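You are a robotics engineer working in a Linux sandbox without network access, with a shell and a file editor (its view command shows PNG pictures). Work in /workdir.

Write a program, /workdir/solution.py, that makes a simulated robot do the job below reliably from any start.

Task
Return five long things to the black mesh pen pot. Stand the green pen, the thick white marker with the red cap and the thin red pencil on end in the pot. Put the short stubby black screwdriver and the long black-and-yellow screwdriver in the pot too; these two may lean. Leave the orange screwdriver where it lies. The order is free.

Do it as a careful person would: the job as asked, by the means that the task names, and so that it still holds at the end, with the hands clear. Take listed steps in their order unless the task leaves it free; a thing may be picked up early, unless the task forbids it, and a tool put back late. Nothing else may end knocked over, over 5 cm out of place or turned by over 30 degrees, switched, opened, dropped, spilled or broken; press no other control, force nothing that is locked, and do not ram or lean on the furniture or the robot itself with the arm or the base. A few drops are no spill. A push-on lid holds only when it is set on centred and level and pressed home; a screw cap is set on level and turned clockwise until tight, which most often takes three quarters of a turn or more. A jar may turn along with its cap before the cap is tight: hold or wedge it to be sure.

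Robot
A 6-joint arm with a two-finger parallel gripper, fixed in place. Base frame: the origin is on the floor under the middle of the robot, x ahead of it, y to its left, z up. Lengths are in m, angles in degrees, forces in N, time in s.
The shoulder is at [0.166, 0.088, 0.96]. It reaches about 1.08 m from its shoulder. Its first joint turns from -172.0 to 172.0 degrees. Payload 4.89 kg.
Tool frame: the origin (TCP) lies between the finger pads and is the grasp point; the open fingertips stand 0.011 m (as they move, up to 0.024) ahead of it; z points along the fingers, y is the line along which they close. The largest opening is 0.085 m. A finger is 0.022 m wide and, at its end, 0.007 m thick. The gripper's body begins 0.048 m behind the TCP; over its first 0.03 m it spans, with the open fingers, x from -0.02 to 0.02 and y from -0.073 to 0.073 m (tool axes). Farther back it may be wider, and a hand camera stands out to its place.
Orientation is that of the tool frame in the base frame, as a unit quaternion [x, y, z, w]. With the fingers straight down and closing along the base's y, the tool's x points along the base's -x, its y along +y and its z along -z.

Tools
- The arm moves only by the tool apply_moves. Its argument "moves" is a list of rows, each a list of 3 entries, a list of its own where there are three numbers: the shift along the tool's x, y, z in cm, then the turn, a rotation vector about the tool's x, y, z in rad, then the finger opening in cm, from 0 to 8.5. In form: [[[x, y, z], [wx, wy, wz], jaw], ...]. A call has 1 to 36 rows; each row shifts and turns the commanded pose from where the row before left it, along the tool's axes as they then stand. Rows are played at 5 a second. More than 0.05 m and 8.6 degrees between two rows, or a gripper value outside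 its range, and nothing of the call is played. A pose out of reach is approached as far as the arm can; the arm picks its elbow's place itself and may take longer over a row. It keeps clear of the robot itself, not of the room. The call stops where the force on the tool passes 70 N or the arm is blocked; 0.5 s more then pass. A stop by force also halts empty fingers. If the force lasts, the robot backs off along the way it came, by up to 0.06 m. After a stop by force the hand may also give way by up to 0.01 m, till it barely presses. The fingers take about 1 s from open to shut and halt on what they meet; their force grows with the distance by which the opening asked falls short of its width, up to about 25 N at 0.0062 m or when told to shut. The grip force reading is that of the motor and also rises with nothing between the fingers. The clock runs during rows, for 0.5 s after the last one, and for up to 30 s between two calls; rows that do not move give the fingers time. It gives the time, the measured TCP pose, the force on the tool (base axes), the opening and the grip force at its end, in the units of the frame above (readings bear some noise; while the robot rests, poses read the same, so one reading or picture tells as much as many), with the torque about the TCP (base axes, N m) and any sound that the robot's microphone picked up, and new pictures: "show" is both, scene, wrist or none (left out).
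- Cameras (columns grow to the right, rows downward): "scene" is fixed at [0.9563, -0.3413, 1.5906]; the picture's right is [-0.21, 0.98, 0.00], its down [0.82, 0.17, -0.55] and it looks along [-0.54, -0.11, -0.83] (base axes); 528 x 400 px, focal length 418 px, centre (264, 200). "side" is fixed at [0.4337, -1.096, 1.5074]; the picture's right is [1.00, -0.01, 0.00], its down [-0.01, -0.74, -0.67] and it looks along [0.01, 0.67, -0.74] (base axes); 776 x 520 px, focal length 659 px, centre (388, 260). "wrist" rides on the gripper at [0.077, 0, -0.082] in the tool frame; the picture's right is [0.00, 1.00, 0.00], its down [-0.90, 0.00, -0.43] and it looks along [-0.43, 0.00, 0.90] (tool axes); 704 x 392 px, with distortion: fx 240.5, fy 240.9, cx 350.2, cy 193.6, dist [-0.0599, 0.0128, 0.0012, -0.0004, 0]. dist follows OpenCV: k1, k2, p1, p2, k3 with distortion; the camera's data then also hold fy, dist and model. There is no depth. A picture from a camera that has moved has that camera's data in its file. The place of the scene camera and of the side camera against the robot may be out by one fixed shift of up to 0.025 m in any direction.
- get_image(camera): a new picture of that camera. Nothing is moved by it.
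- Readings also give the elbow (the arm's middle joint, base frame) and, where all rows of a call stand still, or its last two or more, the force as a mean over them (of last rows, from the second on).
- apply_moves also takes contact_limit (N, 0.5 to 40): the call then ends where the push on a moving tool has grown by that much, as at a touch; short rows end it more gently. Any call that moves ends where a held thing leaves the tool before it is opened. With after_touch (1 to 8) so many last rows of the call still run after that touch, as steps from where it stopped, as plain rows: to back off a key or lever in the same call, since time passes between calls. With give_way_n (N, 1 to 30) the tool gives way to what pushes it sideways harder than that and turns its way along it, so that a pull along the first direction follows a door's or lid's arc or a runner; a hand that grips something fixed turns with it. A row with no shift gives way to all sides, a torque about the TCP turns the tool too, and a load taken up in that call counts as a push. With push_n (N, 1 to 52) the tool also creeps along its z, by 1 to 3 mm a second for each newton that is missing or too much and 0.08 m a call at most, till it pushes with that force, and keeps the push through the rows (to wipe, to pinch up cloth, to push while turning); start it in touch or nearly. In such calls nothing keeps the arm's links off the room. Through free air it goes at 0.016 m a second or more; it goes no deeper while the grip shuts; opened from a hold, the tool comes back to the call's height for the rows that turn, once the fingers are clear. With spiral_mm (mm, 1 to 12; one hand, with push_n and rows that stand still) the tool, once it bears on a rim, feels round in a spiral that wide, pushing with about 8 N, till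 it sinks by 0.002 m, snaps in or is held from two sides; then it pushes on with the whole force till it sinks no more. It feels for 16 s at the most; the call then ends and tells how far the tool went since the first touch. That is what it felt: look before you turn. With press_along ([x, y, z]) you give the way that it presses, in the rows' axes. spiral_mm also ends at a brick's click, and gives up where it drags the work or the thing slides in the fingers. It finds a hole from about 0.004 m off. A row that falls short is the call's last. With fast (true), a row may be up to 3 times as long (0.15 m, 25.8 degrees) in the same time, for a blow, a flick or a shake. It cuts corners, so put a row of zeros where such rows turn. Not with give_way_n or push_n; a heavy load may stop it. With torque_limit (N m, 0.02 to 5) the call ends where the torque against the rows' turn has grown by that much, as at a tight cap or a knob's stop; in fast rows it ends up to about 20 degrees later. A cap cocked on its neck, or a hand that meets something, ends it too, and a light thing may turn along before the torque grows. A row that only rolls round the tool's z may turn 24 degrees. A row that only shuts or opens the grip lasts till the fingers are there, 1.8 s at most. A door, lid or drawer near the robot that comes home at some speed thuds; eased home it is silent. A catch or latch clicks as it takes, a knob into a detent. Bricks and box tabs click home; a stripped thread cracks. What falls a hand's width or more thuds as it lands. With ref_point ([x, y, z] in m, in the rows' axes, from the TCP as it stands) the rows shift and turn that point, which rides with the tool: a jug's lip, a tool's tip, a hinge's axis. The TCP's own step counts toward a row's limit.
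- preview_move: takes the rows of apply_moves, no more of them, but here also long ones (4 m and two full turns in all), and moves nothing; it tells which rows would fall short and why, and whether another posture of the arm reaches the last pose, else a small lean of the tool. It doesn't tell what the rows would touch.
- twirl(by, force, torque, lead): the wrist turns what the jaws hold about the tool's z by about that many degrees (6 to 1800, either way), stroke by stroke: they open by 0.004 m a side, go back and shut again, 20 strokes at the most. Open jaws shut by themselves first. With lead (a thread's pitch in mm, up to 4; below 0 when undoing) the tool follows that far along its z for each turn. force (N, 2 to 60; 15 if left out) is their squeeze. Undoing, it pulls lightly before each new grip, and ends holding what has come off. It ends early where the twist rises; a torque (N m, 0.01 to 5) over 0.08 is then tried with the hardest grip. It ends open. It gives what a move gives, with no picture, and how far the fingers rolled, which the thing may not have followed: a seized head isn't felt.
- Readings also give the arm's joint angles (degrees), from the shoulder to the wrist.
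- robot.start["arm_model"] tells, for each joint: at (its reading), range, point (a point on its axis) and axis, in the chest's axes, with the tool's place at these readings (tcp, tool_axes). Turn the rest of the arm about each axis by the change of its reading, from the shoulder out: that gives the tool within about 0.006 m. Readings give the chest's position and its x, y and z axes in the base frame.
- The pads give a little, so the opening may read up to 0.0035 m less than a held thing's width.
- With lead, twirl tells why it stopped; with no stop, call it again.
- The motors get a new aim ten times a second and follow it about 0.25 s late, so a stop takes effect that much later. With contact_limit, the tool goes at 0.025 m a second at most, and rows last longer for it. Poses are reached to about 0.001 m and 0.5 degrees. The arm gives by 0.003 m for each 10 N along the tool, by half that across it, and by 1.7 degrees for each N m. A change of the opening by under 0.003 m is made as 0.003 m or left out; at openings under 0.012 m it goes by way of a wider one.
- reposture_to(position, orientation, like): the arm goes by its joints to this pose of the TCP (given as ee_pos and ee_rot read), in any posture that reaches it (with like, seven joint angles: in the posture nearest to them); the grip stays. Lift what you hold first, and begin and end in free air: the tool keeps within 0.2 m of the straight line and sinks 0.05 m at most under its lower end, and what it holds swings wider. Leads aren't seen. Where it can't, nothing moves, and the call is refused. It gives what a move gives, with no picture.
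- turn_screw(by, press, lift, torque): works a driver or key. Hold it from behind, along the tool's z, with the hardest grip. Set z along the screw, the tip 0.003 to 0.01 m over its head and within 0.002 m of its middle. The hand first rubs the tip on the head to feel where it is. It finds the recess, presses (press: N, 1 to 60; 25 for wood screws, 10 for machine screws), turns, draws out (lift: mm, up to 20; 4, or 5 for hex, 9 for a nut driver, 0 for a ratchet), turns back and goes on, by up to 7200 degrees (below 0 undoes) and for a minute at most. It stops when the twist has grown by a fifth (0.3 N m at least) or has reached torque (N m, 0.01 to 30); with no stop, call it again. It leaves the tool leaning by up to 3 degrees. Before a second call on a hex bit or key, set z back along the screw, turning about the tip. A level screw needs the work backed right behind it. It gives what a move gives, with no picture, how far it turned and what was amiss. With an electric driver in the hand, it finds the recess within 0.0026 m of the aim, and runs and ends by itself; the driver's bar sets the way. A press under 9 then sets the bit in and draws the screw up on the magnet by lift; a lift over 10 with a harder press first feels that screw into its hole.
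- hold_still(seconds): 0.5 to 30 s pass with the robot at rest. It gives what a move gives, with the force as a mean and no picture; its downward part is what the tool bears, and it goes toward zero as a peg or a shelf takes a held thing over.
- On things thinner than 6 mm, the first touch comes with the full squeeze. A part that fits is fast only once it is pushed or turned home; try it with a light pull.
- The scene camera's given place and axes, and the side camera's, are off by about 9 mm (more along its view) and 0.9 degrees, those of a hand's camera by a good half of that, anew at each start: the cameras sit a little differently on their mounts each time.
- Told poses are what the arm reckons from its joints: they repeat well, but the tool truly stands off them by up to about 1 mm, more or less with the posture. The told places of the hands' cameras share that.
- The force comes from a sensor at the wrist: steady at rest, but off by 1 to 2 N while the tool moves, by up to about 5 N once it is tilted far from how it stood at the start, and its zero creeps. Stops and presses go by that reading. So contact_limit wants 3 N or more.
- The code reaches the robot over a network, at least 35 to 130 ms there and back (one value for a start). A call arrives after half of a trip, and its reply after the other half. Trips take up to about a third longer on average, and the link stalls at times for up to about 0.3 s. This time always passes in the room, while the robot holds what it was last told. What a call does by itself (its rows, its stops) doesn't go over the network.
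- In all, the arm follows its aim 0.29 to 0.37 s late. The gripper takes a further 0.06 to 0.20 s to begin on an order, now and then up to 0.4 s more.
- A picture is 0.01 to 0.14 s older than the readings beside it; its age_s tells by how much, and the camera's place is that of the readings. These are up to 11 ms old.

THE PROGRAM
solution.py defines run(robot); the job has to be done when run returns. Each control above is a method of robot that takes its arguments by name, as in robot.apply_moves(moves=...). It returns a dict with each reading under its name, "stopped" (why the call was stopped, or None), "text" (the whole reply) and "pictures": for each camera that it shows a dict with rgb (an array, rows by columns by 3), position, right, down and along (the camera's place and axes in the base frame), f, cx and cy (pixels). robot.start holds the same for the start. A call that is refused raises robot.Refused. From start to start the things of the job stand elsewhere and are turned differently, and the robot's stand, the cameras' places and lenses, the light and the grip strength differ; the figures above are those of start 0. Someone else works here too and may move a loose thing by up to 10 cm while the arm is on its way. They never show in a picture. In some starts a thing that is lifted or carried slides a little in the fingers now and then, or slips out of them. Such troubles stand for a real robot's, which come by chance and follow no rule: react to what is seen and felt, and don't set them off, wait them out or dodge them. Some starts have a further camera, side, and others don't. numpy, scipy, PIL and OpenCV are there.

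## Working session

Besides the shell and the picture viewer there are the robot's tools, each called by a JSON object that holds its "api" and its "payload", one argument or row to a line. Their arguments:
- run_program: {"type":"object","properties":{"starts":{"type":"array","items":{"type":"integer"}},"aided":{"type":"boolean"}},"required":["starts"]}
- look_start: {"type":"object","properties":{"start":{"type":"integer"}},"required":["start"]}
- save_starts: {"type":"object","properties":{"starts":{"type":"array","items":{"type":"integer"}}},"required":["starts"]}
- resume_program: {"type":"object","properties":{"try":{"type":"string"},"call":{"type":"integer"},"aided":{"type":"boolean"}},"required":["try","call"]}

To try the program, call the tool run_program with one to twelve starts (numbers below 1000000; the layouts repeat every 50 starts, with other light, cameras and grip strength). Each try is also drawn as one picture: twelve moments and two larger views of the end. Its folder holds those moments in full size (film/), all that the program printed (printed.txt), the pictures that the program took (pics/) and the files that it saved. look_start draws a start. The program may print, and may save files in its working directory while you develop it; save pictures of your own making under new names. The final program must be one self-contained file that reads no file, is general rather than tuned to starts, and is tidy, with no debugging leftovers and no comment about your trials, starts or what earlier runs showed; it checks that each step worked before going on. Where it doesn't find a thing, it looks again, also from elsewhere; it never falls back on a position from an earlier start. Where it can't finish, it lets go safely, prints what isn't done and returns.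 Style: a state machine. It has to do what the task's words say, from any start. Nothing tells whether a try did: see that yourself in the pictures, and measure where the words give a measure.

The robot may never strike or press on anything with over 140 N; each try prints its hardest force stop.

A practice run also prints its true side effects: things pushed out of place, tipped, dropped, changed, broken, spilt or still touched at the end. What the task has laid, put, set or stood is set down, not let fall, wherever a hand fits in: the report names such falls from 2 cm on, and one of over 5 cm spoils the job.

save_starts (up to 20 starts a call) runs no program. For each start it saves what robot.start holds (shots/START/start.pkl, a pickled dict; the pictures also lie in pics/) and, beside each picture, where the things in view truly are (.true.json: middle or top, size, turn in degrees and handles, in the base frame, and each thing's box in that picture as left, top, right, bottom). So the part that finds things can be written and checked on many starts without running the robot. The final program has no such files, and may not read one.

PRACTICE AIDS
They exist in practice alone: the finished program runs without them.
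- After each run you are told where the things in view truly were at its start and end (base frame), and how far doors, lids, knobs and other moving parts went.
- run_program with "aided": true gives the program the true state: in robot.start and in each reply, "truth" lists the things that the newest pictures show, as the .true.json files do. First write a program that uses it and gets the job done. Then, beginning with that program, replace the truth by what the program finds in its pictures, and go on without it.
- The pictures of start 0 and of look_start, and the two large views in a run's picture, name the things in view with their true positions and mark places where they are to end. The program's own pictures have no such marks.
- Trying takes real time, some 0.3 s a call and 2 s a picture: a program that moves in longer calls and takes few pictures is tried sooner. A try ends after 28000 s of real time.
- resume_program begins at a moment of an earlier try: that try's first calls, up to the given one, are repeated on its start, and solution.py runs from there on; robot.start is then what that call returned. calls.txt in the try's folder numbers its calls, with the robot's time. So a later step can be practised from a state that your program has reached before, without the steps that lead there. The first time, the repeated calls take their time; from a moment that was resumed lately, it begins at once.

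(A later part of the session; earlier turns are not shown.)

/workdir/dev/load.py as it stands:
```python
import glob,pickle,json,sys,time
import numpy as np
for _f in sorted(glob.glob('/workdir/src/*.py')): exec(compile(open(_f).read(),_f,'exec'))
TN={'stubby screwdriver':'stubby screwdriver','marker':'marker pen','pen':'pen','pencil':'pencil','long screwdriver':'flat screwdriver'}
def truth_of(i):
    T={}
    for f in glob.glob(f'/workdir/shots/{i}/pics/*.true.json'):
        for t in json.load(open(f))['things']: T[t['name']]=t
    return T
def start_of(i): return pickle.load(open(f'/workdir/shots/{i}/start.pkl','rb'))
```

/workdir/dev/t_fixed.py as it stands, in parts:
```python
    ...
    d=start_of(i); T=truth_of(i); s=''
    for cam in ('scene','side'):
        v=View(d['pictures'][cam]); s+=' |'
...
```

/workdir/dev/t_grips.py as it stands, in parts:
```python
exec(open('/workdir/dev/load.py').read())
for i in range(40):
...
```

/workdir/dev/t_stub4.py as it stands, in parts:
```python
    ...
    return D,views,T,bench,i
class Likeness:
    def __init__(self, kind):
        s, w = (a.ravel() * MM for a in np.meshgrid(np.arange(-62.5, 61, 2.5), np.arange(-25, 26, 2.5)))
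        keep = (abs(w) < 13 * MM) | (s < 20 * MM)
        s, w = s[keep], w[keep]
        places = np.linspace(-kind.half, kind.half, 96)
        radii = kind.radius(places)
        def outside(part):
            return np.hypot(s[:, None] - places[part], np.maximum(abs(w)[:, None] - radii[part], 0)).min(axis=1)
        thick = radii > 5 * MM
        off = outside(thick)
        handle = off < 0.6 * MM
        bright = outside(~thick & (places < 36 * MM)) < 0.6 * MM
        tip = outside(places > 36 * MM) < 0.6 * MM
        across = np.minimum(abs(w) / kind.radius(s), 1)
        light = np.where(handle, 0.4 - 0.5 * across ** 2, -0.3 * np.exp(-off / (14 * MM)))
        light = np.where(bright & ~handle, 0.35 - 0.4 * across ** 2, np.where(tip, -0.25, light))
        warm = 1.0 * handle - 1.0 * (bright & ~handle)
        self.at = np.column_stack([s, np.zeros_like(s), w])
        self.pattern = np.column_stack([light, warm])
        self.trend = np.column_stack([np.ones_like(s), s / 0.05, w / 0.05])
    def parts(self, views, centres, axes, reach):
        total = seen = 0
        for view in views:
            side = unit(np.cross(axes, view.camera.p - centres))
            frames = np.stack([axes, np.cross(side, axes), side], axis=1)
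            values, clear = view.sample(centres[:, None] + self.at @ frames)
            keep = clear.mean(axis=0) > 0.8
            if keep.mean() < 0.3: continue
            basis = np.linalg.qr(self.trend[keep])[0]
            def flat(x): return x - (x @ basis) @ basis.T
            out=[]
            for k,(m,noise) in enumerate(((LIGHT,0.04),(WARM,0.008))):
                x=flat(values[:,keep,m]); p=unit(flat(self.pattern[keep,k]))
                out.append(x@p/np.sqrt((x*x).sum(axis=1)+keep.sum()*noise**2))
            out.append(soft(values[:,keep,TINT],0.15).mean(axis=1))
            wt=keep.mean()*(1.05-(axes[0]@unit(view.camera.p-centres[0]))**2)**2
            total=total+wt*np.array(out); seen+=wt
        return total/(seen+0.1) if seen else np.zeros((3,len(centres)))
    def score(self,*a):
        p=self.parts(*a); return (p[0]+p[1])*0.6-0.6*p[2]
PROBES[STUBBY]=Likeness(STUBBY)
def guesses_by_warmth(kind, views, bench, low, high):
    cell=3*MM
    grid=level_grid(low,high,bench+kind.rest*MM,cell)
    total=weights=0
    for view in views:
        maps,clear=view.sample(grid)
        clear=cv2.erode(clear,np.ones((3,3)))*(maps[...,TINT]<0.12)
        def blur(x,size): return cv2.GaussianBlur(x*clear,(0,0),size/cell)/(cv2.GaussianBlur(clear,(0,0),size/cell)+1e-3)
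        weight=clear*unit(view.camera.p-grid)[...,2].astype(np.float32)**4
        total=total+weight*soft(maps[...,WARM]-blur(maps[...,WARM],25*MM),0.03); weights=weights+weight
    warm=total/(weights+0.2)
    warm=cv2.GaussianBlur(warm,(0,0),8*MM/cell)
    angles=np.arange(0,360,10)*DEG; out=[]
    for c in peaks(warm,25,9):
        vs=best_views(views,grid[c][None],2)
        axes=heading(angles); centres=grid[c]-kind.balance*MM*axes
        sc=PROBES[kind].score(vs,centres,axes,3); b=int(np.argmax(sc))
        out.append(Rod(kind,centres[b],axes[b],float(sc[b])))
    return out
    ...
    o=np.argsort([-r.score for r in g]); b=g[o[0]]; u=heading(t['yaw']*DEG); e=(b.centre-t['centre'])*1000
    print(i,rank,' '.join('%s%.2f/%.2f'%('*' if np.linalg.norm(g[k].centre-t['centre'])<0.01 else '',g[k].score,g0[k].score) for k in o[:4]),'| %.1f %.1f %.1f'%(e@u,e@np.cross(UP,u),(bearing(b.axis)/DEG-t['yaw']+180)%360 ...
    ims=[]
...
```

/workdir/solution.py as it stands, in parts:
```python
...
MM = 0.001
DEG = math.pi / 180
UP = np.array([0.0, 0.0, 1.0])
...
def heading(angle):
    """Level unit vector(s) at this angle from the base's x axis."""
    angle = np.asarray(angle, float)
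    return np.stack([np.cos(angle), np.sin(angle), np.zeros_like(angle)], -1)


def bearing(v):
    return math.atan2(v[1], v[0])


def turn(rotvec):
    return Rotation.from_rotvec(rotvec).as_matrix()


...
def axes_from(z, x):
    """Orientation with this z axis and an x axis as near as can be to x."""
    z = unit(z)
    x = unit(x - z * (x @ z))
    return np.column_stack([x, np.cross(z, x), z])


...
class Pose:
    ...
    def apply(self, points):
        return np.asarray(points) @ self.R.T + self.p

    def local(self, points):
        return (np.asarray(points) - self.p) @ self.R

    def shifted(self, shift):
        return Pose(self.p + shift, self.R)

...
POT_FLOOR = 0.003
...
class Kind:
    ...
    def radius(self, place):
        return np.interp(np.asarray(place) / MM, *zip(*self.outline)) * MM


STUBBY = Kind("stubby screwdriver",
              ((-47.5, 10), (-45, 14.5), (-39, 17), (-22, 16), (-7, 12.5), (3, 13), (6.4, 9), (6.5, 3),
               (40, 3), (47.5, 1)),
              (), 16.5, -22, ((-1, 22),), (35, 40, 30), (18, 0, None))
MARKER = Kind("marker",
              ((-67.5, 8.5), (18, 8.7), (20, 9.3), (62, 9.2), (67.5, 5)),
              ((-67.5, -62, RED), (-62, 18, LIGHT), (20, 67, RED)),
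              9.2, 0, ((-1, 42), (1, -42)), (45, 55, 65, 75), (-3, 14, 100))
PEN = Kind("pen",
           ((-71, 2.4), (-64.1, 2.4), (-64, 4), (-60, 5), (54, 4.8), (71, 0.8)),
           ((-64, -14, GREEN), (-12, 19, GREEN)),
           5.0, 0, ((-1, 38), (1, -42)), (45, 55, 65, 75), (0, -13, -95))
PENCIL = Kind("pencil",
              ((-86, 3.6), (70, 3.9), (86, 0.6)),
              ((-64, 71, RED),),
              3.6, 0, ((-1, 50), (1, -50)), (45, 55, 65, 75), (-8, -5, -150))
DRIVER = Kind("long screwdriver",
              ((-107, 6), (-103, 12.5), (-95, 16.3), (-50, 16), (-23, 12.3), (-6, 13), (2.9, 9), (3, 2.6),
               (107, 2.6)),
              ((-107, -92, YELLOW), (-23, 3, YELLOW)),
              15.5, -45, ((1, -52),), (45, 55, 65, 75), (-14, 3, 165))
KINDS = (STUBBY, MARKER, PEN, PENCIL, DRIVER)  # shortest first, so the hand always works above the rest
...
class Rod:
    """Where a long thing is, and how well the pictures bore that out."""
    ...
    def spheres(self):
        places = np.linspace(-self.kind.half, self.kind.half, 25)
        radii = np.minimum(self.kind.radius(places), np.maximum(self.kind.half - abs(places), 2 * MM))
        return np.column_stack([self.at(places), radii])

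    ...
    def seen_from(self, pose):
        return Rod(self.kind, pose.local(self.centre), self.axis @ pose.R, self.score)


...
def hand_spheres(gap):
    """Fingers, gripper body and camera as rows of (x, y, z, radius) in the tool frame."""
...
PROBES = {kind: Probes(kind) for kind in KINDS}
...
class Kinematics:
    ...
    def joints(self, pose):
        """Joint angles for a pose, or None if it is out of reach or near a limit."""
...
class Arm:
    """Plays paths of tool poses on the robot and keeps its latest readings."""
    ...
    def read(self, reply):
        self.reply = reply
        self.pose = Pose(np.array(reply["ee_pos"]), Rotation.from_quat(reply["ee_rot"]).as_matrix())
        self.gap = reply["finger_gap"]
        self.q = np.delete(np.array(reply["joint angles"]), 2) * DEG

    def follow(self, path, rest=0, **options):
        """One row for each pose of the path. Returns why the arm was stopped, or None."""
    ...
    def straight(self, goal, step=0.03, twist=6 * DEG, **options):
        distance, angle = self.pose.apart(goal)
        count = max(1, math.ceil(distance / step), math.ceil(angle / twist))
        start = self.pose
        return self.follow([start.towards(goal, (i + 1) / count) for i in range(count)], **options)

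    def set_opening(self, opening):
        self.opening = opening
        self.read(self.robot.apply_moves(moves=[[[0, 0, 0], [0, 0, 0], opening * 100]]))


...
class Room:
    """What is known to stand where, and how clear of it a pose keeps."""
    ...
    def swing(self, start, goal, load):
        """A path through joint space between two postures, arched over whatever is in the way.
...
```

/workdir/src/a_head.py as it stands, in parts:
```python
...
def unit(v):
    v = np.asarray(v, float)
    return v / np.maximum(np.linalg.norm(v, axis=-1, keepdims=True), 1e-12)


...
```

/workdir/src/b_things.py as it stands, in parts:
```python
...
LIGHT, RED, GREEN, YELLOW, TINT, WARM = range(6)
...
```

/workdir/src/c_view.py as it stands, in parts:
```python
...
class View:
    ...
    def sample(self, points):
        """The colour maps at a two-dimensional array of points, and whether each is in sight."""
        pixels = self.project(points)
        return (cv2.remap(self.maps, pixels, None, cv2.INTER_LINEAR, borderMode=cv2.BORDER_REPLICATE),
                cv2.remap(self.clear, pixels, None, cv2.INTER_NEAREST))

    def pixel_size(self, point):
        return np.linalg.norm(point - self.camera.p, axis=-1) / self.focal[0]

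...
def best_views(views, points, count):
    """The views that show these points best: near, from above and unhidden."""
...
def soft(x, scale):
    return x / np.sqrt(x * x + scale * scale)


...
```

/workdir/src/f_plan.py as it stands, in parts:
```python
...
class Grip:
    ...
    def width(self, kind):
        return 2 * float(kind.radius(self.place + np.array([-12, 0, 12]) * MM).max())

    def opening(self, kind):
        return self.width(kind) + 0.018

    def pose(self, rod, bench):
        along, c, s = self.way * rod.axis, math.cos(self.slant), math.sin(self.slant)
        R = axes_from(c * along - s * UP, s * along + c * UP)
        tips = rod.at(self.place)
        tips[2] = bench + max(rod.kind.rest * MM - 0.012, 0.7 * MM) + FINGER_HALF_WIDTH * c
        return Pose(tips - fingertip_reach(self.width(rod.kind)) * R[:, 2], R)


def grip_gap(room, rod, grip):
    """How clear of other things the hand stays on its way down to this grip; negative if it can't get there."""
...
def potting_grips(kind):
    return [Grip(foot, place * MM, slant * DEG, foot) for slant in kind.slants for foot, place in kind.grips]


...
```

```bash
cd /workdir && cat > dev/exp4.py <<'EOF'
TN={'stubby screwdriver':'stubby screwdriver','marker':'marker pen','pen':'pen','pencil':'pencil','long screwdriver':'flat screwdriver'}
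def get_truth(robot):
    T={}
    for cam in ('scene',):
        for t in robot.get_image(camera=cam)['truth']: T[t['name']]=t
    return T
def report(robot,psi,kinds,tag):
    T=get_truth(robot); pot=np.array(T['pen pot']['centre']); s='%-8s pot %.0f %.0f t%d'%(tag,pot[0]*1000,pot[1]*1000,T['pen pot']['tilt'])
    for k in kinds:
        t=T.get(TN[k.name])
        if not t: s+=' | ?'; continue
        c=(np.array(t['centre'])-pot)*1000; L=t['size'][0]; d=min(t['size'][1:]); h=t['foot_top_z'][1]-t['foot_top_z'][0]
        th=np.arange(3,90,0.5)*DEG; th=th[th>math.atan2(d,L)]; lean=th[np.argmin(abs(L*np.cos(th)+d*np.sin(th)-h))]/DEG
        s+=' | %s c(%.0f,%.0f,%.0f) az%.0f t%d l%.0f'%(k.name[:6],c@heading(psi),c@heading(psi+math.pi/2),t['centre'][2]*1000-750,(t['yaw']-psi/DEG+180)%360-180,abs(t['tilt']-90),lean)
    print(s); return T
def run(robot):
    arm=Arm(robot); room=Room(arm.kin); T={t['name']:t for t in robot.start['truth']}
    room.pot=np.array(T['pen pot']['centre']); room.pot[2]=0.75
    for k in KINDS:
        t=T[TN[k.name]]; c=np.array(t['centre']); c[2]=0.75+k.rest*MM; u=heading(t['yaw']*DEG)
        room.lying[k]=Rod(k,c-(0.006*u if k is DRIVER else 0),u)
    psi=bearing(room.pot-arm.kin.base)-0.15; done=[]
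    for k,foot,(fa,fl),az,lean,haz,wait in PLAN:
        rod=room.lying[k]
        gs=[g for g in potting_grips(k) if grip_gap(room,rod,g)>0.004]
        gs=[g for g in gs if g.foot==foot] or gs
        if not gs: print('no grip',k.name); continue
        g=gs[0]; G=g.pose(rod,0.75); arm.opening=g.opening(k)
        arm.follow(room.swing(arm.q,arm.kin.joints(G.shifted(UP*RAISED)),hand_spheres(arm.opening)))
        arm.straight(G.shifted(UP*0.004))
        if k.rest<10:
            arm.straight(G.shifted(-UP*0.005),step=0.001,contact_limit=3); arm.straight(G.shifted(UP*(arm.pose.p[2]-G.p[2]+0.0015)))
        else: arm.straight(G)
        arm.set_opening(0); held=rod.seen_from(arm.pose); del room.lying[k]
        F0=held.at(g.foot*k.half); print(k.name,g.foot,round(g.slant/DEG),'gap',arm.gap)
        arm.straight(G.shifted(UP*0.08),show='wrist')
        H=heading(psi+haz*DEG); Rv=axes_from(math.sin(g.slant)*H-math.cos(g.slant)*UP,-UP)
        Rl=turn(np.cross(UP,heading(psi+az*DEG))*lean*DEG)@Rv; up=-g.foot*Rl@held.axis
        F=room.pot+heading(psi)*fa*MM+heading(psi+math.pi/2)*fl*MM+UP*POT_FLOOR
        def at(d): return Pose(F+up*d-Rl@F0,Rl)
        load=np.vstack([hand_spheres(arm.gap),held.spheres()])
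        arm.follow(room.swing(arm.q,arm.kin.joints(at(0.12).shifted(UP*0.06)),load)); arm.straight(at(0.12),show='wrist')
        st=arm.straight(at(0.012),contact_limit=4)
        if st: print('   hit at',arm.pose.apply(F0)-room.pot)
        st=arm.straight(at(-0.008),step=0.001,contact_limit=3,show='wrist'); print('   floor',bool(st),np.round((arm.pose.apply(F0)-F)*1000,1))
        arm.straight(arm.pose.shifted(UP*0.001))
        done.append(k); report(robot,psi,[k],'held')
        arm.set_opening(g.width(k)+0.008); report(robot,psi,[k],'open')
        arm.straight(arm.pose.shifted(-arm.pose.R[:,2]*0.04),step=0.01); arm.straight(arm.pose.shifted(-arm.pose.R[:,2]*0.06),show='wrist')
        T=report(robot,psi,done,'clear')
        for w in range(wait):
            robot.hold_still(seconds=30); T=report(robot,psi,done,'+30')
        room.pot[:2]=T['pen pot']['centre'][:2]
        room.potted[k]=Rod(k,F+up*k.half,up)
EOF
cat src/*.py dev/exp4.py > solution.py; cat >> solution.py <<'EOF'
PLAN=[(STUBBY,-1,(17,0),0,0,0,1),(MARKER,-1,(-8,22),0,0,0,1),(PENCIL,-1,(-6,-22),-30,7,0,2),(PEN,-1,(-12,0),-100,12,0,2),(DRIVER,1,(-10,0),180,8,0,2)]
EOF
```

```text
(no output)
```

{"api": "run_program", "payload": {
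  "starts": [1],
  "aided": true
}}

```text
start 1: the program ran to its end; ended at 398 s after 99 calls; force stops 0; side effects: none; picture: runs/007_start1/film.png
truly, at the start (base frame, m): pen middle [0.59, -0.389, 0.755], turned -111.0 degrees; pen pot middle [0.295, -0.73, 0.799], turned -68.0 degrees; marker pen middle [0.714, -0.385, 0.759], turned 81.0 degrees; pencil middle [0.454, -0.322, 0.754], turned 2.0 degrees; stubby screwdriver middle [0.313, -0.421, 0.766], turned -103.0 degrees; flat screwdriver middle [0.3, -0.574, 0.765], turned 163.0 degrees; memory card middle [0.598, -0.678, 0.751], turned -140.0 degrees
truly, at the end (base frame, m): pen middle [0.631, -0.354, 0.755], turned -112.0 degrees; pen pot middle [0.295, -0.732, 0.799], turned -68.0 degrees; marker pen middle [0.683, -0.439, 0.76], turned 66.0 degrees; pencil middle [0.289, -0.752, 0.828], turned -64.0 degrees; stubby screwdriver middle [0.296, -0.745, 0.801], turned 97.0 degrees; flat screwdriver middle [0.287, -0.693, 0.854], turned -78.0 degrees; parts scale middle [0.09, -0.72, 0.759], turned 180.0 degrees; parts scale tare button middle [0.035, -0.634, 0.769], slid to -0.0 (shut 0.0, open 0.002); blue backup stick middle [0.537, -0.775, 0.754], turned -70.0 degrees; pliers middle [0.151, -0.902, 0.758], turned 168.0 degrees; cross screwdriver middle [0.288, -0.935, 0.765], turned -94.0 degrees; orange rescue stick middle [0.527, -0.822, 0.754], turned -105.0 degrees; memory card middle [0.598, -0.678, 0.751], turned -140.0 degrees; memory card middle [0.604, -0.728, 0.751], turned 162.0 degrees; nut middle [-0.098, -0.648, 0.768], turned -180.0 degrees; white data plug at the switch middle [0.465, -0.926, 0.765], turned -180.0 degrees
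truly, parts that move: parts scale tare button slides from 0 (shut) to 2 (open) mm: -0 at the start, -0 to -0 on the way, -0 at the end; red power slider slides from 0 (shut) to 11 (open) mm: 11 at the start, 11 to 11 on the way, 11 at the end; left arrow key slides from 0 (shut) to 2 (open) mm: -0 at the start, -0 to -0 on the way, -0 at the end; right Ctrl key slides from 0 (shut) to 2 (open) mm: -0 at the start, -0 to -0 on the way, -0 at the end; down arrow key slides from 0 (shut) to 2 (open) mm: -0 at the start, -0 to -0 on the way, -0 at the end; right arrow key slides from 0 (shut) to 2 (open) mm: -0 at the start, -0 to -0 on the way, -0 at the end; up arrow key slides from 0 (shut) to 2 (open) mm: -0 at the start, -0 to -0 on the way, -0 at the end; full stop key slides from 0 (shut) to 2 (open) mm: -0 at the start, -0 to -0 on the way, -0 at the end
t 295 -730 t0 | stubby c(12,-1,51) az179 t7 l30
+30      pot 295 -730 t0 | stubby c(12,-1,51) az178 t7 l30
marker -1 45 gap 0.0204
   floor False [-0.9 -0.9 -8. ]
held     pot 295 -730 t0 | marker c(-225,430,10) az147 t54 l86
open     pot 295 -730 t0 | marker c(-225,430,10) az147 t54 l86
clear    pot 295 -730 t0 | stubby c(12,-1,51) az178 t7 l30 | marker c(-225,430,10) az147 t54 l86
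+30      pot 295 -730 t0 | stubby c(12,-1,51) az178 t7 l30 | marker c(-225,430,10) az147 t54 l86
pencil -1 45 gap 0.0077
   floor True [-0.7 -0.4  1.3]
held     pot 295 -730 t0 | pencil c(5,-28,91) az-23 t5 l6
open     pot 295 -730 t0 | pencil c(18,-11,78) az15 t23 l32
clear    pot 295 -730 t0 | stubby c(12,-1,51) az178 t7 l30 | marker c(-225,430,10) az147 t54 l86 | pencil c(18,-11,78) az15 t23 l32
+30      pot 295 -730 t0 | stubby c(12,-1,51) az178 t7 l30 | marker c(-225,430,10) az147 t54 l86 | pencil c(18,-11,78) az15 t23 l32
+30      pot 295 -730 t0 | stubby c(12,-1,51) az178 t7 l30 | marker c(-225,430,10) az147 t54 l86 | pencil c(18,-11,78) az15 t23 l32
pen -1 45 gap 0.0
   floor True [ 1.2  0.2 -3.6]
held     pot 295 -730 t0 | pen c(-317,392,5) az-31 t90 l90
open     pot 295 -730 t0 | pen c(-317,392,5) az-31 t90 l90
clear    pot 295 -730 t0 | stubby c(12,-2,51) az178 t7 l30 | marker c(-225,430,10) az147 t54 l86 | pencil c(18,-11,78) az16 t23 l32 | pen c(-317,392,5) az-31 t90 l90
+30      pot 295 -730 t0 | stubby c(12,-2,51) az178 t7 l30 | marker c(-225,430,10) az147 t54 l86 | pencil c(18,-11,78) az16 t23 l32 | pen c(-317,392,5) az-31 t90 l90
+30      pot 295 -730 t0 | stubby c(12,-2,51) az178 t7 l30 | marker c(-225,430,10) az147 t54 l86 | pencil c(18,-11,78) az16 t23 l32 | pen c(-317,392,5) az-31 t90 l90
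long screwdriver 1 45 gap 0.0337
   floor True [ 0.4 -0.9  5.2]
held     pot 295 -733 t0 | long s c(-26,1,109) az-0 t8 l11
open     pot 295 -732 t0 | long s c(-40,-2,104) az3 t17 l16
clear    pot 295 -732 t0 | stubby c(13,-1,51) az178 t7 l30 | marker c(-227,430,10) az147 t54 l86 | pencil c(19,-9,78) az17 t22 l32 | pen c(-319,392,5) az-31 t90 l90 | long s c(-40,-2,104) az3 t17 l16
+30      pot 295 -732 t0 | stubby c(13,-1,51) az178 t7 l30 | marker c(-227,430,10) az147 t54 l86 | pencil c(19,-9,78) az17 t22 l32 | pen c(-319,392,5) az-31 t90 l90 | long s c(-40,-2,104) az3 t17 l16
+30      pot 295 -732 t0 | stubby c(13,-1,51) az178 t7 l30 | marker c(-227,430,10) az147 t54 l86 | pencil c(19,-9,78) az17 t22 l32 | pen c(-319,392,5) az-31 t90 l90 | long s c(-40,-2,104) az3 t17 l16
```

```bash
cd /workdir && head -8 runs/007_start1/printed.txt; sed -n 14,32p runs/007_start1/calls.txt | cut -c1-220; ls runs/007_start1/pics | grep wrist.png | tr '\n' ' '; python3 - <<'EOF'
import cv2,glob,numpy as np
f=sorted(glob.glob('/workdir/runs/007_start1/pics/*wrist.png'))[1:]
ims=[cv2.resize(cv2.imread(x),None,fx=0.6,fy=0.6,interpolation=cv2.INTER_AREA) for x in f[:12]]
cv2.imwrite('/workdir/dev/a.png',np.vstack([np.hstack(ims[i:i+4]) for i in (0,4,8)]))
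EOF
```

```text
stubby screwdriver -1 35 gap 0.006
   floor True [-0.1  0.5  1.3]
held     pot 295 -730 t0 | stubby c(17,-1,52) az46 t0 l36
open     pot 295 -730 t0 | stubby c(11,0,51) az167 t7 l25
clear    pot 295 -730 t0 | stubby c(12,-1,51) az179 t7 l30
+30      pot 295 -730 t0 | stubby c(12,-1,51) az178 t7 l30
marker -1 45 gap 0.0204
   floor False [-0.9 -0.9 -8. ]
14 26.0 s apply_moves
15 27.1 s apply_moves
16 27.1 s get_image
17 57.7 s hold_still
18 57.8 s get_image
19 63.5 s apply_moves
20 65.2 s apply_moves
21 67.5 s apply_moves
22 68.3 s apply_moves
23 69.8 s apply_moves
24 71.0 s apply_moves
25 72.6 s apply_moves
26 77.8 s apply_moves
27 82.8 s apply_moves
28 87.5 s apply_moves
29 88.3 s apply_moves
30 88.4 s get_image
31 89.7 s apply_moves
32 89.7 s get_image
000_wrist.png 006_wrist.png 009_wrist.png 012_wrist.png 018_wrist.png 030_wrist.png 032_wrist.png 035_wrist.png 042_wrist.png 053_wrist.png 056_wrist.png 058_wrist.png 065_wrist.png 078_wrist.png 081_wrist.png 083_wrist.png 089_wrist.png 101_wrist.png 103_wrist.png 106_wrist.png 112_wrist.png 
```

View /workdir/dev/a.png

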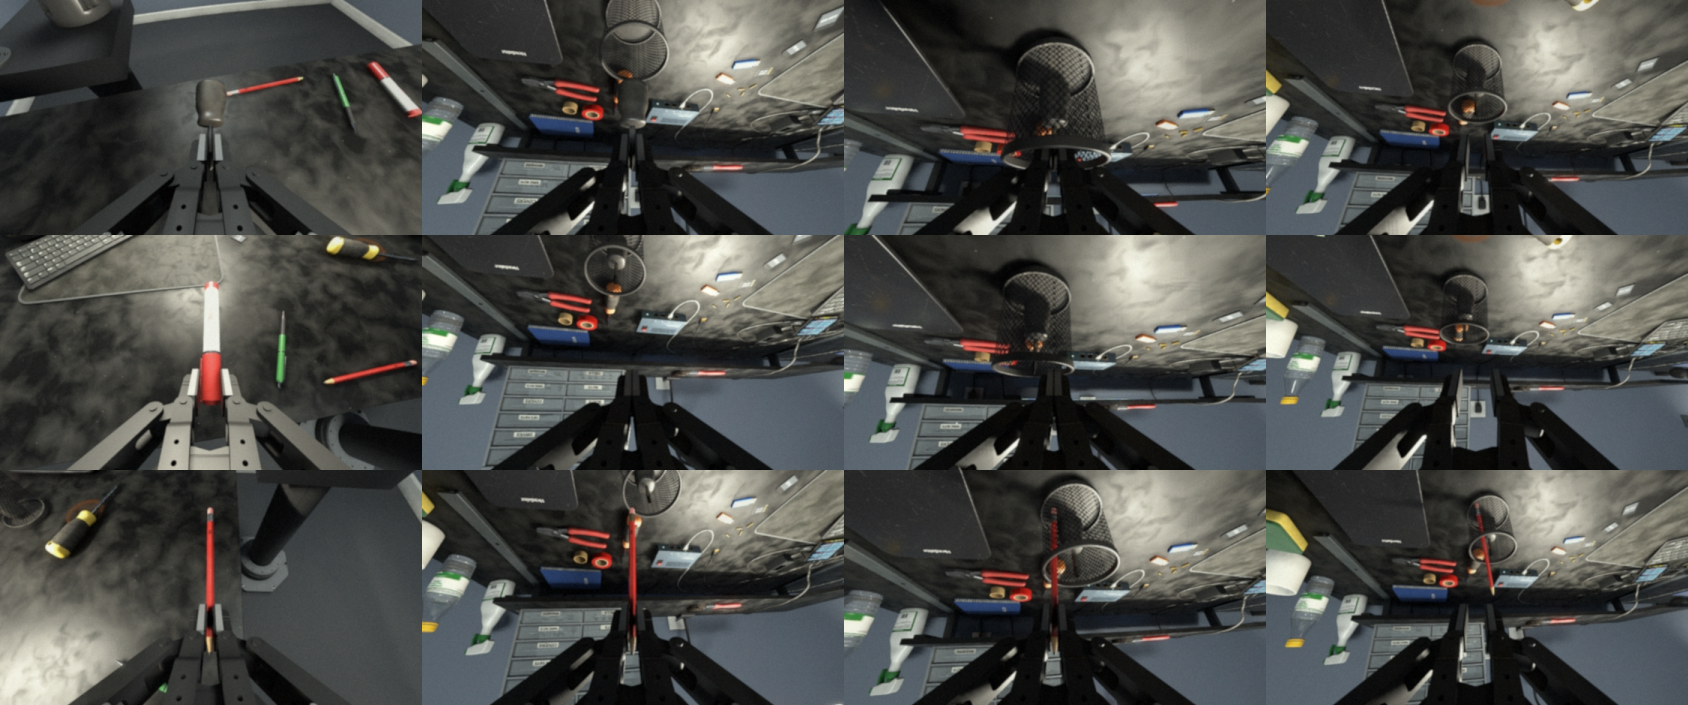

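```bash
cd /workdir && python3 - <<'EOF'
s=open('dev/exp4.py').read()
head=s[:s.index('def run(robot):')]
head=head.replace("for cam in ('scene',):","for cam in ('scene','side'):")
head+='''
def lying_rod(k,T):
    t=T[TN[k.name]]; c=np.array(t['centre']); c[2]=0.75+k.rest*MM; u=heading(t['yaw']*DEG)
    return Rod(k,c-(0.006*u if k is DRIVER else 0),u)
def run(robot):
    arm=Arm(robot); room=Room(arm.kin); T={t['name']:t for t in robot.start['truth']}
    room.pot=np.array(T['pen pot']['centre']); room.pot[2]=0.75
    PLAN=PLANS[min(POTS,key=lambda i:np.linalg.norm(np.array(POTS[i])-np.r_[room.pot[:2],T['pen']['centre'][:2]]))]
    for k in KINDS: room.lying[k]=lying_rod(k,T)
    psi=bearing(room.pot-arm.kin.base)-0.15; done=[]
    for k,foot,(fa,fl),az,lean,haz in PLAN:
      for attempt in range(4):
        T.update(get_truth(robot)); rod=room.lying[k]=lying_rod(k,T)
        gs=[g for g in potting_grips(k) if grip_gap(room,rod,g)>0.004]
        gs=[g for g in gs if g.foot==foot] or gs
        if not gs: print('no grip',k.name); break
        g=gs[0]; G=g.pose(rod,0.75); arm.opening=g.opening(k)
        arm.follow(room.swing(arm.q,arm.kin.joints(G.shifted(UP*RAISED)),hand_spheres(arm.opening)))
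        arm.straight(G.shifted(UP*HOVER),show='wrist')
        T.update({t['name']:t for t in arm.reply['truth']}); r2=lying_rod(k,T)
        if np.linalg.norm(r2.centre-rod.centre)>0.004: print('MOVED',k.name,np.round(r2.centre-rod.centre,3)); arm.straight(G.shifted(UP*RAISED)); continue
        arm.straight(G.shifted(UP*0.004))
        if k.rest<10:
            arm.straight(G.shifted(-UP*0.005),step=0.001,contact_limit=3); arm.straight(G.shifted(UP*(arm.pose.p[2]-G.p[2]+0.0015)))
        else: arm.straight(G)
        arm.set_opening(0); held=rod.seen_from(arm.pose); del room.lying[k]
        F0=held.at(g.foot*k.half); gap=arm.gap
        st=arm.straight(G.shifted(UP*0.08),show='wrist')
        if st or gap<0.002: print('LOST at lift',k.name,gap,st); continue
        H=heading(psi+haz*DEG); Rv=axes_from(math.sin(g.slant)*H-math.cos(g.slant)*UP,-UP)
        Rl=turn(np.cross(UP,heading(psi+az*DEG))*lean*DEG)@Rv; up=-g.foot*Rl@held.axis
        def at(d): return Pose(room.pot+heading(psi)*fa*MM+heading(psi+math.pi/2)*fl*MM+UP*POT_FLOOR+up*d-Rl@F0,Rl)
        load=np.vstack([hand_spheres(arm.gap),held.spheres()])
        st=arm.follow(room.swing(arm.q,arm.kin.joints(at(0.12).shifted(UP*0.1)),load))
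        if st: print('LOST in carry',k.name,gap,st,arm.pose.p,G.p); continue
        T.update(get_truth(robot)); room.pot[:2]=T['pen pot']['centre'][:2]
        t=T[TN[k.name]]; e=arm.pose.local(t['centre'])-held.centre-(0.006*held.axis if k is DRIVER else 0)
        print('%s %d %d gap %.1f slide %.0f %.0f %.0f'%(k.name[:6],g.foot,round(g.slant/DEG),gap*1000,*(e*1000)),end=' ')
        F0=F0+(e@held.axis)*held.axis
        arm.straight(at(0.12),show='wrist')
        st=arm.straight(at(0.012),contact_limit=4)
        if st: print('   hit at',np.round((arm.pose.apply(F0)-room.pot)*1000),end=' ')
        else: st=arm.straight(at(-0.008),step=0.001,contact_limit=3,show='wrist'); print('floor %d %.1f'%(bool(st),(arm.pose.apply(F0)[2]-0.753)*1000))
        arm.straight(arm.pose.shifted(UP*0.001))
        done.append(k)
        arm.set_opening(gap+0.004); arm.set_opening(gap+0.010)
        arm.straight(arm.pose.shifted(-arm.pose.R[:,2]*0.04),step=0.01); arm.straight(arm.pose.shifted(-arm.pose.R[:,2]*0.08),show='wrist')
        T.update(report(robot,psi,done,' '))
        room.potted[k]=Rod(k,room.pot+UP*k.half,UP)
        break
'''
open('dev/exp5.py','w').write(head)
exec(open('/workdir/dev/load.py').read())
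open('dev/pots.py','w').write('POTS_ALL='+repr({i:truth_of(i)['pen pot']['centre'][:2]+truth_of(i)['pen']['centre'][:2] for i in range(40)})+'\n')
EOF
cat src/*.py dev/exp5.py dev/pots.py > solution.py; cat >> solution.py <<'EOF'
def radial(k,foot,r0,az,haz=0,short=0.7):
    r=float(k.radius(foot*(k.half-0.097)))*1000
    return (k,foot,(r0*math.cos(az*DEG),r0*math.sin(az*DEG)),az,math.atan2(37.5-r-r0-short,95)/DEG,haz)
PLANS={
 9:[(STUBBY,-1,(15,0),0,5,0),radial(MARKER,-1,18,180),radial(PEN,1,16,-100),radial(PENCIL,-1,16,100)],
 10:[(STUBBY,-1,(15,0),0,5,0),(MARKER,-1,(-24,0),0,0,0),radial(PEN,-1,9,-120),radial(PENCIL,-1,9,120)],
 27:[(STUBBY,-1,(15,0),0,5,0),(MARKER,-1,(-24,0),0,0,0),(PEN,-1,(-2,-26),-10,7,0),(PENCIL,-1,(-2,26),10,7,0)],
}
POTS={i:POTS_ALL[i] for i in PLANS}
EOF
```

```text
(no output)
```

{"api": "run_program", "payload": {
  "starts": [9,10,27],
  "aided": true
}}

```text
start 9: the program ran to its end; ended at 134 s after 86 calls; force stops 0; side effects: none; picture: runs/008_start9/film.png
truly, at the start (base frame, m): pen middle [0.388, 0.862, 0.755], turned 37.0 degrees; pen pot middle [0.661, 0.477, 0.799], turned -29.0 degrees; marker pen middle [0.412, 0.653, 0.759], turned -104.0 degrees; pencil middle [0.292, 0.461, 0.754], turned 1.0 degrees; stubby screwdriver middle [0.646, 0.606, 0.766], turned 162.0 degrees; flat screwdriver middle [0.605, 0.363, 0.765], turned -5.0 degrees
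truly, at the end (base frame, m): pen middle [0.671, 0.453, 0.824], turned 111.0 degrees; pen pot middle [0.663, 0.478, 0.799], turned -29.0 degrees; marker pen middle [0.639, 0.465, 0.822], turned 24.0 degrees; pencil middle [0.5, 0.496, 0.754], turned -176.0 degrees; stubby screwdriver middle [0.677, 0.487, 0.802], turned 45.0 degrees; flat screwdriver middle [0.605, 0.363, 0.765], turned -5.0 degrees; memory card middle [0.628, 0.698, 0.751], turned -50.0 degrees; blue backup stick middle [0.725, 0.637, 0.754], turned 20.0 degrees; memory card middle [0.678, 0.704, 0.751], turned -108.0 degrees; orange rescue stick middle [0.772, 0.627, 0.754], turned -15.0 degrees
truly, parts that move: red power slider slides from 0 (shut) to 11 (open) mm: 11 at the start, 11 to 11 on the way, 11 at the end; parts scale tare button slides from 0 (shut) to 2 (open) mm: -0 at the start, -0 to -0 on the way, -0 at the end; Alt Gr key slides from 0 (shut) to 2 (open) mm: -0 at the start, -0 to -0 on the way, -0 at the end; right Ctrl key slides from 0 (shut) to 2 (open) mm: -0 at the start, -0 to -0 on the way, -0 at the end; space bar slides from 0 (shut) to 2 (open) mm: -0 at the start, -0 to -0 on the way, -0 at the end; Alt key slides from 0 (shut) to 2 (open) mm: -0 at the start, -0 to -0 on the way, -0 at the end; M key slides from 0 (shut) to 2 (open) mm: -0 at the start, -0 to -0 on the way, -0 at the end; Comma key slides from 0 (shut) to 2 (open) mm: -0 at the start, -0 to -0 on the way, -0 at the end
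stubby -1 35 gap 6.0 slide 1 -0 0 floor 1 0.8
         pot 663 479 t0 | stubby c(17,1,52) az15 t9 l25
marker -1 45 gap 20.0 slide 0 1 -0 floor 1 8.4
         pot 663 478 t0 | stubby c(17,2,52) az15 t9 l25 | marker c(-28,2,77) az9 t0 l10
pen 1 45 gap 10.0 slide 1 0 -0 floor 1 0.9
         pot 663 478 t0 | stubby c(17,1,52) az15 t9 l25 | marker c(-27,1,72) az-6 t1 l15 | pen c(-5,-26,74) az81 t8 l8
pencil -1 45 gap 7.6 slide -0 -0 -1    hit at [-22.  26.  99.]          pot 663 478 t0 | stubby c(17,1,52) az15 t9 l25 | marker c(-27,1,72) az-6 t1 l15 | pen c(-5,-26,74) az81 t8 l8 | pencil c(-132,97,4) az154 t54 l89

start 10: the program ran to its end; ended at 115 s after 88 calls; force stops 0; side effects: none; picture: runs/008_start10/film.png
truly, at the start (base frame, m): pen middle [0.33, 0.794, 0.755], turned -67.0 degrees; pen pot middle [0.78, 0.486, 0.799], turned -39.0 degrees; marker pen middle [0.266, 0.663, 0.759], turned -35.0 degrees; pencil middle [0.569, 0.566, 0.754], turned 113.0 degrees; stubby screwdriver middle [0.434, 0.486, 0.766], turned 12.0 degrees; flat screwdriver middle [0.535, 0.35, 0.765], turned -90.0 degrees; nut middle [0.598, 0.002, 0.768], turned -90.0 degrees; parts scale tare button middle [0.584, 0.135, 0.769], slid to -0.0 (shut 0.0, open 0.002); nut middle [0.594, -0.042, 0.768], turned -40.0 degrees; nut middle [0.63, -0.024, 0.768], turned -65.0 degrees; steel parts dish middle [0.61, -0.02, 0.771], turned -90.0 degrees; parts scale middle [0.67, 0.19, 0.759], turned -90.0 degrees; sponge middle [0.75, -0.035, 0.766]
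truly, at the end (base frame, m): pen middle [0.792, 0.476, 0.816], turned 53.0 degrees; pen pot middle [0.776, 0.482, 0.799], turned -39.0 degrees; marker pen middle [0.75, 0.472, 0.854], turned 132.0 degrees; pencil middle [0.648, 0.499, 0.754], turned -172.0 degrees; stubby screwdriver middle [0.778, 0.486, 0.799], turned 38.0 degrees; flat screwdriver middle [0.535, 0.35, 0.765], turned -90.0 degrees; blue backup stick middle [0.725, 0.637, 0.754], turned 20.0 degrees; orange rescue stick middle [0.772, 0.627, 0.754], turned -15.0 degrees; memory card middle [0.628, 0.698, 0.751], turned -50.0 degrees; memory card middle [0.678, 0.704, 0.751], turned -108.0 degrees; spare drive middle [0.738, 0.7, 0.751], turned -66.0 degrees; white data plug at the switch middle [0.876, 0.565, 0.765], turned -90.0 degrees; cross screwdriver middle [0.885, 0.388, 0.765], turned -4.0 degrees; brass spacer middle [0.797, 0.693, 0.753], turned 15.0 degrees; brass spacer middle [0.782, 0.715, 0.753], turned 70.0 degrees; brass spacer middle [0.825, 0.678, 0.753], turned -28.0 degrees
truly, parts that move: parts scale tare button slides from 0 (shut) to 2 (open) mm: -0 at the start, -0 to -0 on the way, -0 at the end; third left parts cabinet drawer slides from 0 (shut) to 125 (open) mm: 0 at the start, 0 to 0 on the way, 0 at the end; second left parts cabinet drawer slides from 0 (shut) to 125 (open) mm: 0 at the start, 0 to 0 on the way, 0 at the end; fifth left parts cabinet drawer slides from 0 (shut) to 125 (open) mm: 0 at the start, 0 to 0 on the way, 0 at the end; red power slider slides from 0 (shut) to 11 (open) mm: 11 at the start, 11 to 11 on the way, 11 at the end; right Ctrl key slides from 0 (shut) to 2 (open) mm: -0 at the start, -0 to -0 on the way, -0 at the end; Alt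 Gr key slides from 0 (shut) to 2 (open) mm: -0 at the start, -0 to -0 on the way, -0 at the end; right Shift key slides from 0 (shut) to 2 (open) mm: -0 at the start, -0 to -0 on the way, -0 at the end
stubby -1 35 gap 6.0 slide 0 -0 0    hit at [22. 10. 96.]          pot 776 484 t0 | stubby c(4,3,49) az12 t26 l20
MOVED marker [0.061 0.031 0.   ]
marker -1 45 gap 20.0 slide -0 0 1    hit at [-22. -11.  41.]          pot 776 484 t0 | stubby c(4,3,49) az12 t26 l20 | marker c(-28,-0,105) az114 t0 l10
pen -1 45 gap 9.2 slide -0 -0 0    hit at [ -1. -19.  42.]          pot 776 482 t0 | stubby c(4,3,49) az13 t26 l20 | marker c(-28,2,105) az107 t1 l8 | pen c(12,-12,66) az28 t1 l31
pencil -1 45 gap 7.6 slide 1 -0 0    hit at [-26.  19.  99.]          pot 776 482 t0 | stubby c(4,3,49) az13 t26 l20 | marker c(-28,2,104) az107 t1 l8 | pen c(12,-12,66) az28 t1 l31 | pencil c(-108,70,4) az163 t22 l90

start 27: the program ran to its end; ended at 149 s after 109 calls; force stops 0; side effects: none; picture: runs/008_start27/film.png
truly, at the start (base frame, m): pen middle [0.55, -0.395, 0.755], turned 85.0 degrees; pen pot middle [0.501, -0.697, 0.799], turned -80.0 degrees; marker pen middle [0.797, -0.442, 0.759], turned 166.0 degrees; pencil middle [0.469, -0.464, 0.754], turned -121.0 degrees; stubby screwdriver middle [0.253, -0.386, 0.766], turned 31.0 degrees; flat screwdriver middle [0.335, -0.706, 0.765], turned -44.0 degrees; parts scale tare button middle [0.085, -0.634, 0.769], slid to -0.0 (shut 0.0, open 0.002); parts scale middle [0.14, -0.72, 0.759], turned 180.0 degrees; nut middle [-0.048, -0.648, 0.768], turned -180.0 degrees
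truly, at the end (base frame, m): pen middle [0.507, -0.707, 0.814], turned -2.0 degrees; pen pot middle [0.502, -0.697, 0.799], turned -80.0 degrees; marker pen middle [0.49, -0.675, 0.821], turned 134.0 degrees; pencil middle [0.533, -0.698, 0.839], turned -66.0 degrees; stubby screwdriver middle [0.509, -0.683, 0.798], turned 88.0 degrees; flat screwdriver middle [0.335, -0.706, 0.765], turned -44.0 degrees; memory card middle [0.648, -0.678, 0.751], turned -140.0 degrees; blue backup stick middle [0.587, -0.775, 0.754], turned -70.0 degrees; memory card middle [0.654, -0.728, 0.751], turned 162.0 degrees; orange rescue stick middle [0.577, -0.822, 0.754], turned -105.0 degrees; spare drive middle [0.65, -0.788, 0.751], turned -156.0 degrees; brass spacer middle [0.665, -0.832, 0.753], turned -20.0 degrees; brass spacer middle [0.643, -0.847, 0.753], turned -75.0 degrees; brass spacer middle [0.628, -0.875, 0.753], turned -118.0 degrees; brass spacer middle [0.662, -0.862, 0.753], turned -160.0 degrees; white data plug at the switch middle [0.515, -0.926, 0.765], turned -180.0 degrees
truly, parts that move: parts scale tare button slides from 0 (shut) to 2 (open) mm: -0 at the start, -0 to -0 on the way, -0 at the end; left arrow key slides from 0 (shut) to 2 (open) mm: -0 at the start, -0 to -0 on the way, -0 at the end; down arrow key slides from 0 (shut) to 2 (open) mm: -0 at the start, -0 to -0 on the way, -0 at the end; right arrow key slides from 0 (shut) to 2 (open) mm: -0 at the start, -0 to -0 on the way, -0 at the end; right Ctrl key slides from 0 (shut) to 2 (open) mm: -0 at the start, -0 to -0 on the way, -0 at the end; Alt Gr key slides from 0 (shut) to 2 (open) mm: -0 at the start, -0 to -0 on the way, -0 at the end; up arrow key slides from 0 (shut) to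 2 (open) mm: -0 at the start, -0 to -0 on the way, -0 at the end; space bar slides from 0 (shut) to 2 (open) mm: -0 at the start, -0 to -0 on the way, -0 at the end
stubby -1 35 gap 6.1 slide -0 1 0    hit at [  9. -22.  96.]          pot 502 -697 t0 | stubby c(-10,11,48) az155 t32 l20
LOST in carry marker 0.0202 stopped in row 5: the held thing left the tool; the commanded pose is now the measured one [ 0.7034 -0.4907  0.9014] [ 0.73972027 -0.42771856  0.77551145]
LOST at lift marker 0.018 stopped in row 3: the held thing left the tool; the commanded pose is now the measured one
MOVED marker [0.056 0.037 0.   ]
marker -1 45 gap 20.5 slide 0 0 1    hit at [-9. 23. 51.]          pot 502 -697 t0 | stubby c(-10,12,48) az153 t31 l20 | marker c(-25,-2,71) az-162 t0 l15
pen -1 45 gap 9.4 slide 0 -1 -0 floor 1 2.4
         pot 502 -697 t0 | stubby c(-10,12,48) az153 t31 l20 | marker c(-25,-2,71) az-161 t0 l15 | pen c(11,1,64) az65 t11 l32
pencil -1 45 gap 6.8 slide 2 -0 0 floor 1 -0.4
         pot 502 -697 t0 | stubby c(-10,12,48) az154 t31 l20 | marker c(-25,-2,71) az-160 t0 l15 | pen c(11,1,64) az64 t11 l32 | pencil c(13,28,89) az0 t10 l10
```

```bash
cd /workdir && python3 - <<'EOF'
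s=open('dev/t_stub4.py').read()
a=s.index('class Likeness'); b=s.index('PROBES[STUBBY]=')
s=s[:a]+'''class Likeness:
    def __init__(self, kind):
        rim = [(s, side * kind.radius(s * MM) / MM, 0, side) for s in range(-42, 5, 4) for side in (-1, 1)]
        rim += [(-47.5, w, -1, 0) for w in (-8, -3, 3, 8)] + [(6, w, 1, 0) for w in (-9, -7, 7, 9)]
        rim = np.array(rim)
        self.rim, self.out = np.insert(rim[:, :2], 1, 0, axis=1) * MM, np.insert(rim[:, 2:], 1, 0, axis=1)
        self.line = np.r_[11:45:3, 55:72:4, -72:-54:4][:, None] * [MM, 0, 0]
        self.on_shaft = abs(self.line[:, 0]) < kind.half
        self.body = np.array([(s, 0, w) for s in range(-38, 0, 4) for w in (-6, 0, 6)]) * MM
    def parts(self, views, centres, axes, reach):
        total = seen = 0
        for view in views:
            side = unit(np.cross(axes, view.camera.p - centres))
            frames = np.stack([axes, np.cross(side, axes), side], axis=1)
            step = reach * float(view.pixel_size(centres[0]))
            beside = np.array([0, 0, 3 * MM + step])
            groups = [self.rim - step * self.out, self.rim + step * self.out, self.line - beside, self.line, self.line + beside, self.body]
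            values, clear = view.sample(centres[:, None] + np.vstack(groups) @ frames)
            inner, outer, left, line, right, body = np.split(values, np.cumsum([len(g) for g in groups[:-1]]), axis=1)
            step = inner - outer
            ridge = soft(np.maximum(abs(2 * line - left - right) - abs(left - right), 0)[..., LIGHT] / 2, 0.15)
            cool = soft(((left+right)/2-line)[...,WARM],0.03)
            cues = [soft(abs(step[..., LIGHT]), 0.2).mean(axis=1), soft(step[..., WARM], 0.025).mean(axis=1),
                    ridge[:, self.on_shaft].mean(axis=1), cool[:,self.on_shaft].mean(axis=1), ridge[:, ~self.on_shaft].mean(axis=1),
                    abs(step[..., LIGHT]).mean(axis=1), abs(step[..., WARM]).mean(axis=1), abs(np.diff(body[...,LIGHT].reshape(len(body),-1,3),axis=1)).mean(axis=(1,2)),
                    soft(values[...,TINT],0.15).mean(axis=1)]
            wt = clear.mean(axis=1)**4*(1.05-(axes[0]@unit(view.camera.p-centres[0]))**2)**2/view.pixel_size(centres[0])*MM
            total=total+wt*np.array(cues); seen=seen+wt
        return total/(seen+0.02)
    def score(self,*a):
        e,w,r,c,past,loud,hot,rough,tint=self.parts(*a)
        return (e+w+r+np.minimum(np.minimum(e,w),r))/4+0.15*c-0.4*past-np.maximum(loud-0.45,0)-3*np.maximum(hot-0.08,0)-2*np.maximum(rough-0.08,0)-tint
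'''+s[b:]
a=s.index("    print(i,rank"); b=s.index("    ims=[]")
s=s[:a]+'''    print(i,rank,' '.join('%s%.2f/%.2f'%('*' if np.linalg.norm(g[k].centre-t['centre'])<0.01 else '',g[k].score,g0[k].score) for k in o[:4]),'| %.1f %.1f %.1f'%(e@u,e@np.cross(UP,u),(bearing(b.axis)/DEG-t['yaw']+180)%360-180),'%.1f %.1f'%(t1-t0,time.time()-t1))
    for k in o[:2]: print('      ',PROBES[STUBBY].parts(best_views(views,g[k].spheres()[:,:3],4),g[k].centre[None],g[k].axis[None],1.2).ravel().round(2))
'''+s[b:]
s=s.replace('''        axes=heading(angles); centres=grid[c]-kind.balance*MM*axes
''','''        axes=np.repeat(heading(angles),9,axis=0); centres=grid[c]-kind.balance*MM*axes+np.tile([(x,y,0) for x in (-4,0,4) for y in (-4,0,4)],(len(angles),1))*MM
''').replace("np.arange(0,360,10)*DEG","np.arange(0,360,6)*DEG")
open('dev/t_stub4.py','w').write(s)
EOF
python3 dev/t_stub4.py 'runs/006_start*/log.pkl'
```

```text
0 [2, 10] *0.61/0.66 0.40/0.60 0.38/0.47 0.36/0.54 | -2.8 -1.2 -8.6 0.4 0.2
       [0.69 0.69 0.55 0.12 0.05 0.28 0.04 0.08 0.  ]
       [ 0.61  0.44  0.34 -0.05  0.05  0.26  0.04  0.05  0.  ]
1 [1] *0.57/0.72 0.46/0.48 0.42/0.54 0.41/0.62 | 0.8 -0.7 -6.0 0.3 0.2
       [0.67 0.6  0.49 0.22 0.07 0.24 0.03 0.06 0.  ]
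       [0.56 0.41 0.4  0.14 0.01 0.2  0.02 0.04 0.01]
2 [0] *0.77/0.69 0.53/0.51 0.38/0.48 0.33/0.47 | -0.7 -2.0 2.7 0.3 0.2
       [0.78 0.65 0.76 0.46 0.02 0.34 0.03 0.06 0.  ]
       [0.36 0.37 0.79 0.55 0.07 0.14 0.04 0.04 0.  ]
3 [1] 0.52/0.60 *0.47/0.54 0.34/0.48 0.29/0.49 | 181.8 -310.3 29.9 0.4 0.2
       [0.44 0.44 0.51 0.53 0.03 0.19 0.02 0.08 0.  ]
       [0.57 0.44 0.45 0.29 0.03 0.22 0.02 0.1  0.  ]
4 [2] *0.58/0.58 0.41/0.61 0.39/0.49 0.38/0.59 | -5.2 -1.2 -1.0 0.3 0.2
       [0.55 0.51 0.62 0.27 0.03 0.2  0.02 0.07 0.  ]
       [0.58 0.37 0.35 0.28 0.11 0.26 0.03 0.04 0.  ]
5 [2] *0.67/0.72 0.56/0.63 0.44/0.51 0.42/0.55 | -4.9 -2.2 1.1 0.3 0.2
       [0.59 0.63 0.64 0.56 0.07 0.25 0.03 0.08 0.  ]
       [ 0.54  0.58  0.76 -0.07  0.08  0.22  0.03  0.08  0.  ]
6 [1, 10] *0.70/0.63 0.42/0.54 0.40/0.50 0.39/0.53 | -2.0 -2.0 -3.3 0.3 0.2
       [0.8  0.66 0.62 0.39 0.08 0.35 0.03 0.05 0.  ]
       [0.34 0.23 0.73 0.32 0.03 0.09 0.01 0.04 0.  ]
7 [0] *0.72/0.67 0.39/0.49 0.39/0.54 0.37/0.49 | -0.5 2.4 2.4 0.4 0.3
       [0.76 0.66 0.66 0.51 0.11 0.32 0.03 0.06 0.  ]
       [0.57 0.36 0.36 0.01 0.05 0.23 0.02 0.03 0.  ]
8 [4] *0.60/0.58 0.42/0.50 0.42/0.49 0.35/0.54 | -4.3 -3.9 -7.9 0.4 0.2
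       [0.76 0.71 0.61 0.29 0.12 0.37 0.03 0.11 0.  ]
       [0.48 0.4  0.3  0.4  0.02 0.23 0.02 0.04 0.  ]
9 [2] *0.57/0.54 0.52/0.57 0.39/0.54 0.35/0.49 | -0.9 1.0 6.7 0.4 0.2
       [0.55 0.52 0.47 0.66 0.07 0.23 0.02 0.07 0.  ]
       [0.47 0.45 0.49 0.47 0.03 0.19 0.03 0.07 0.  ]
```

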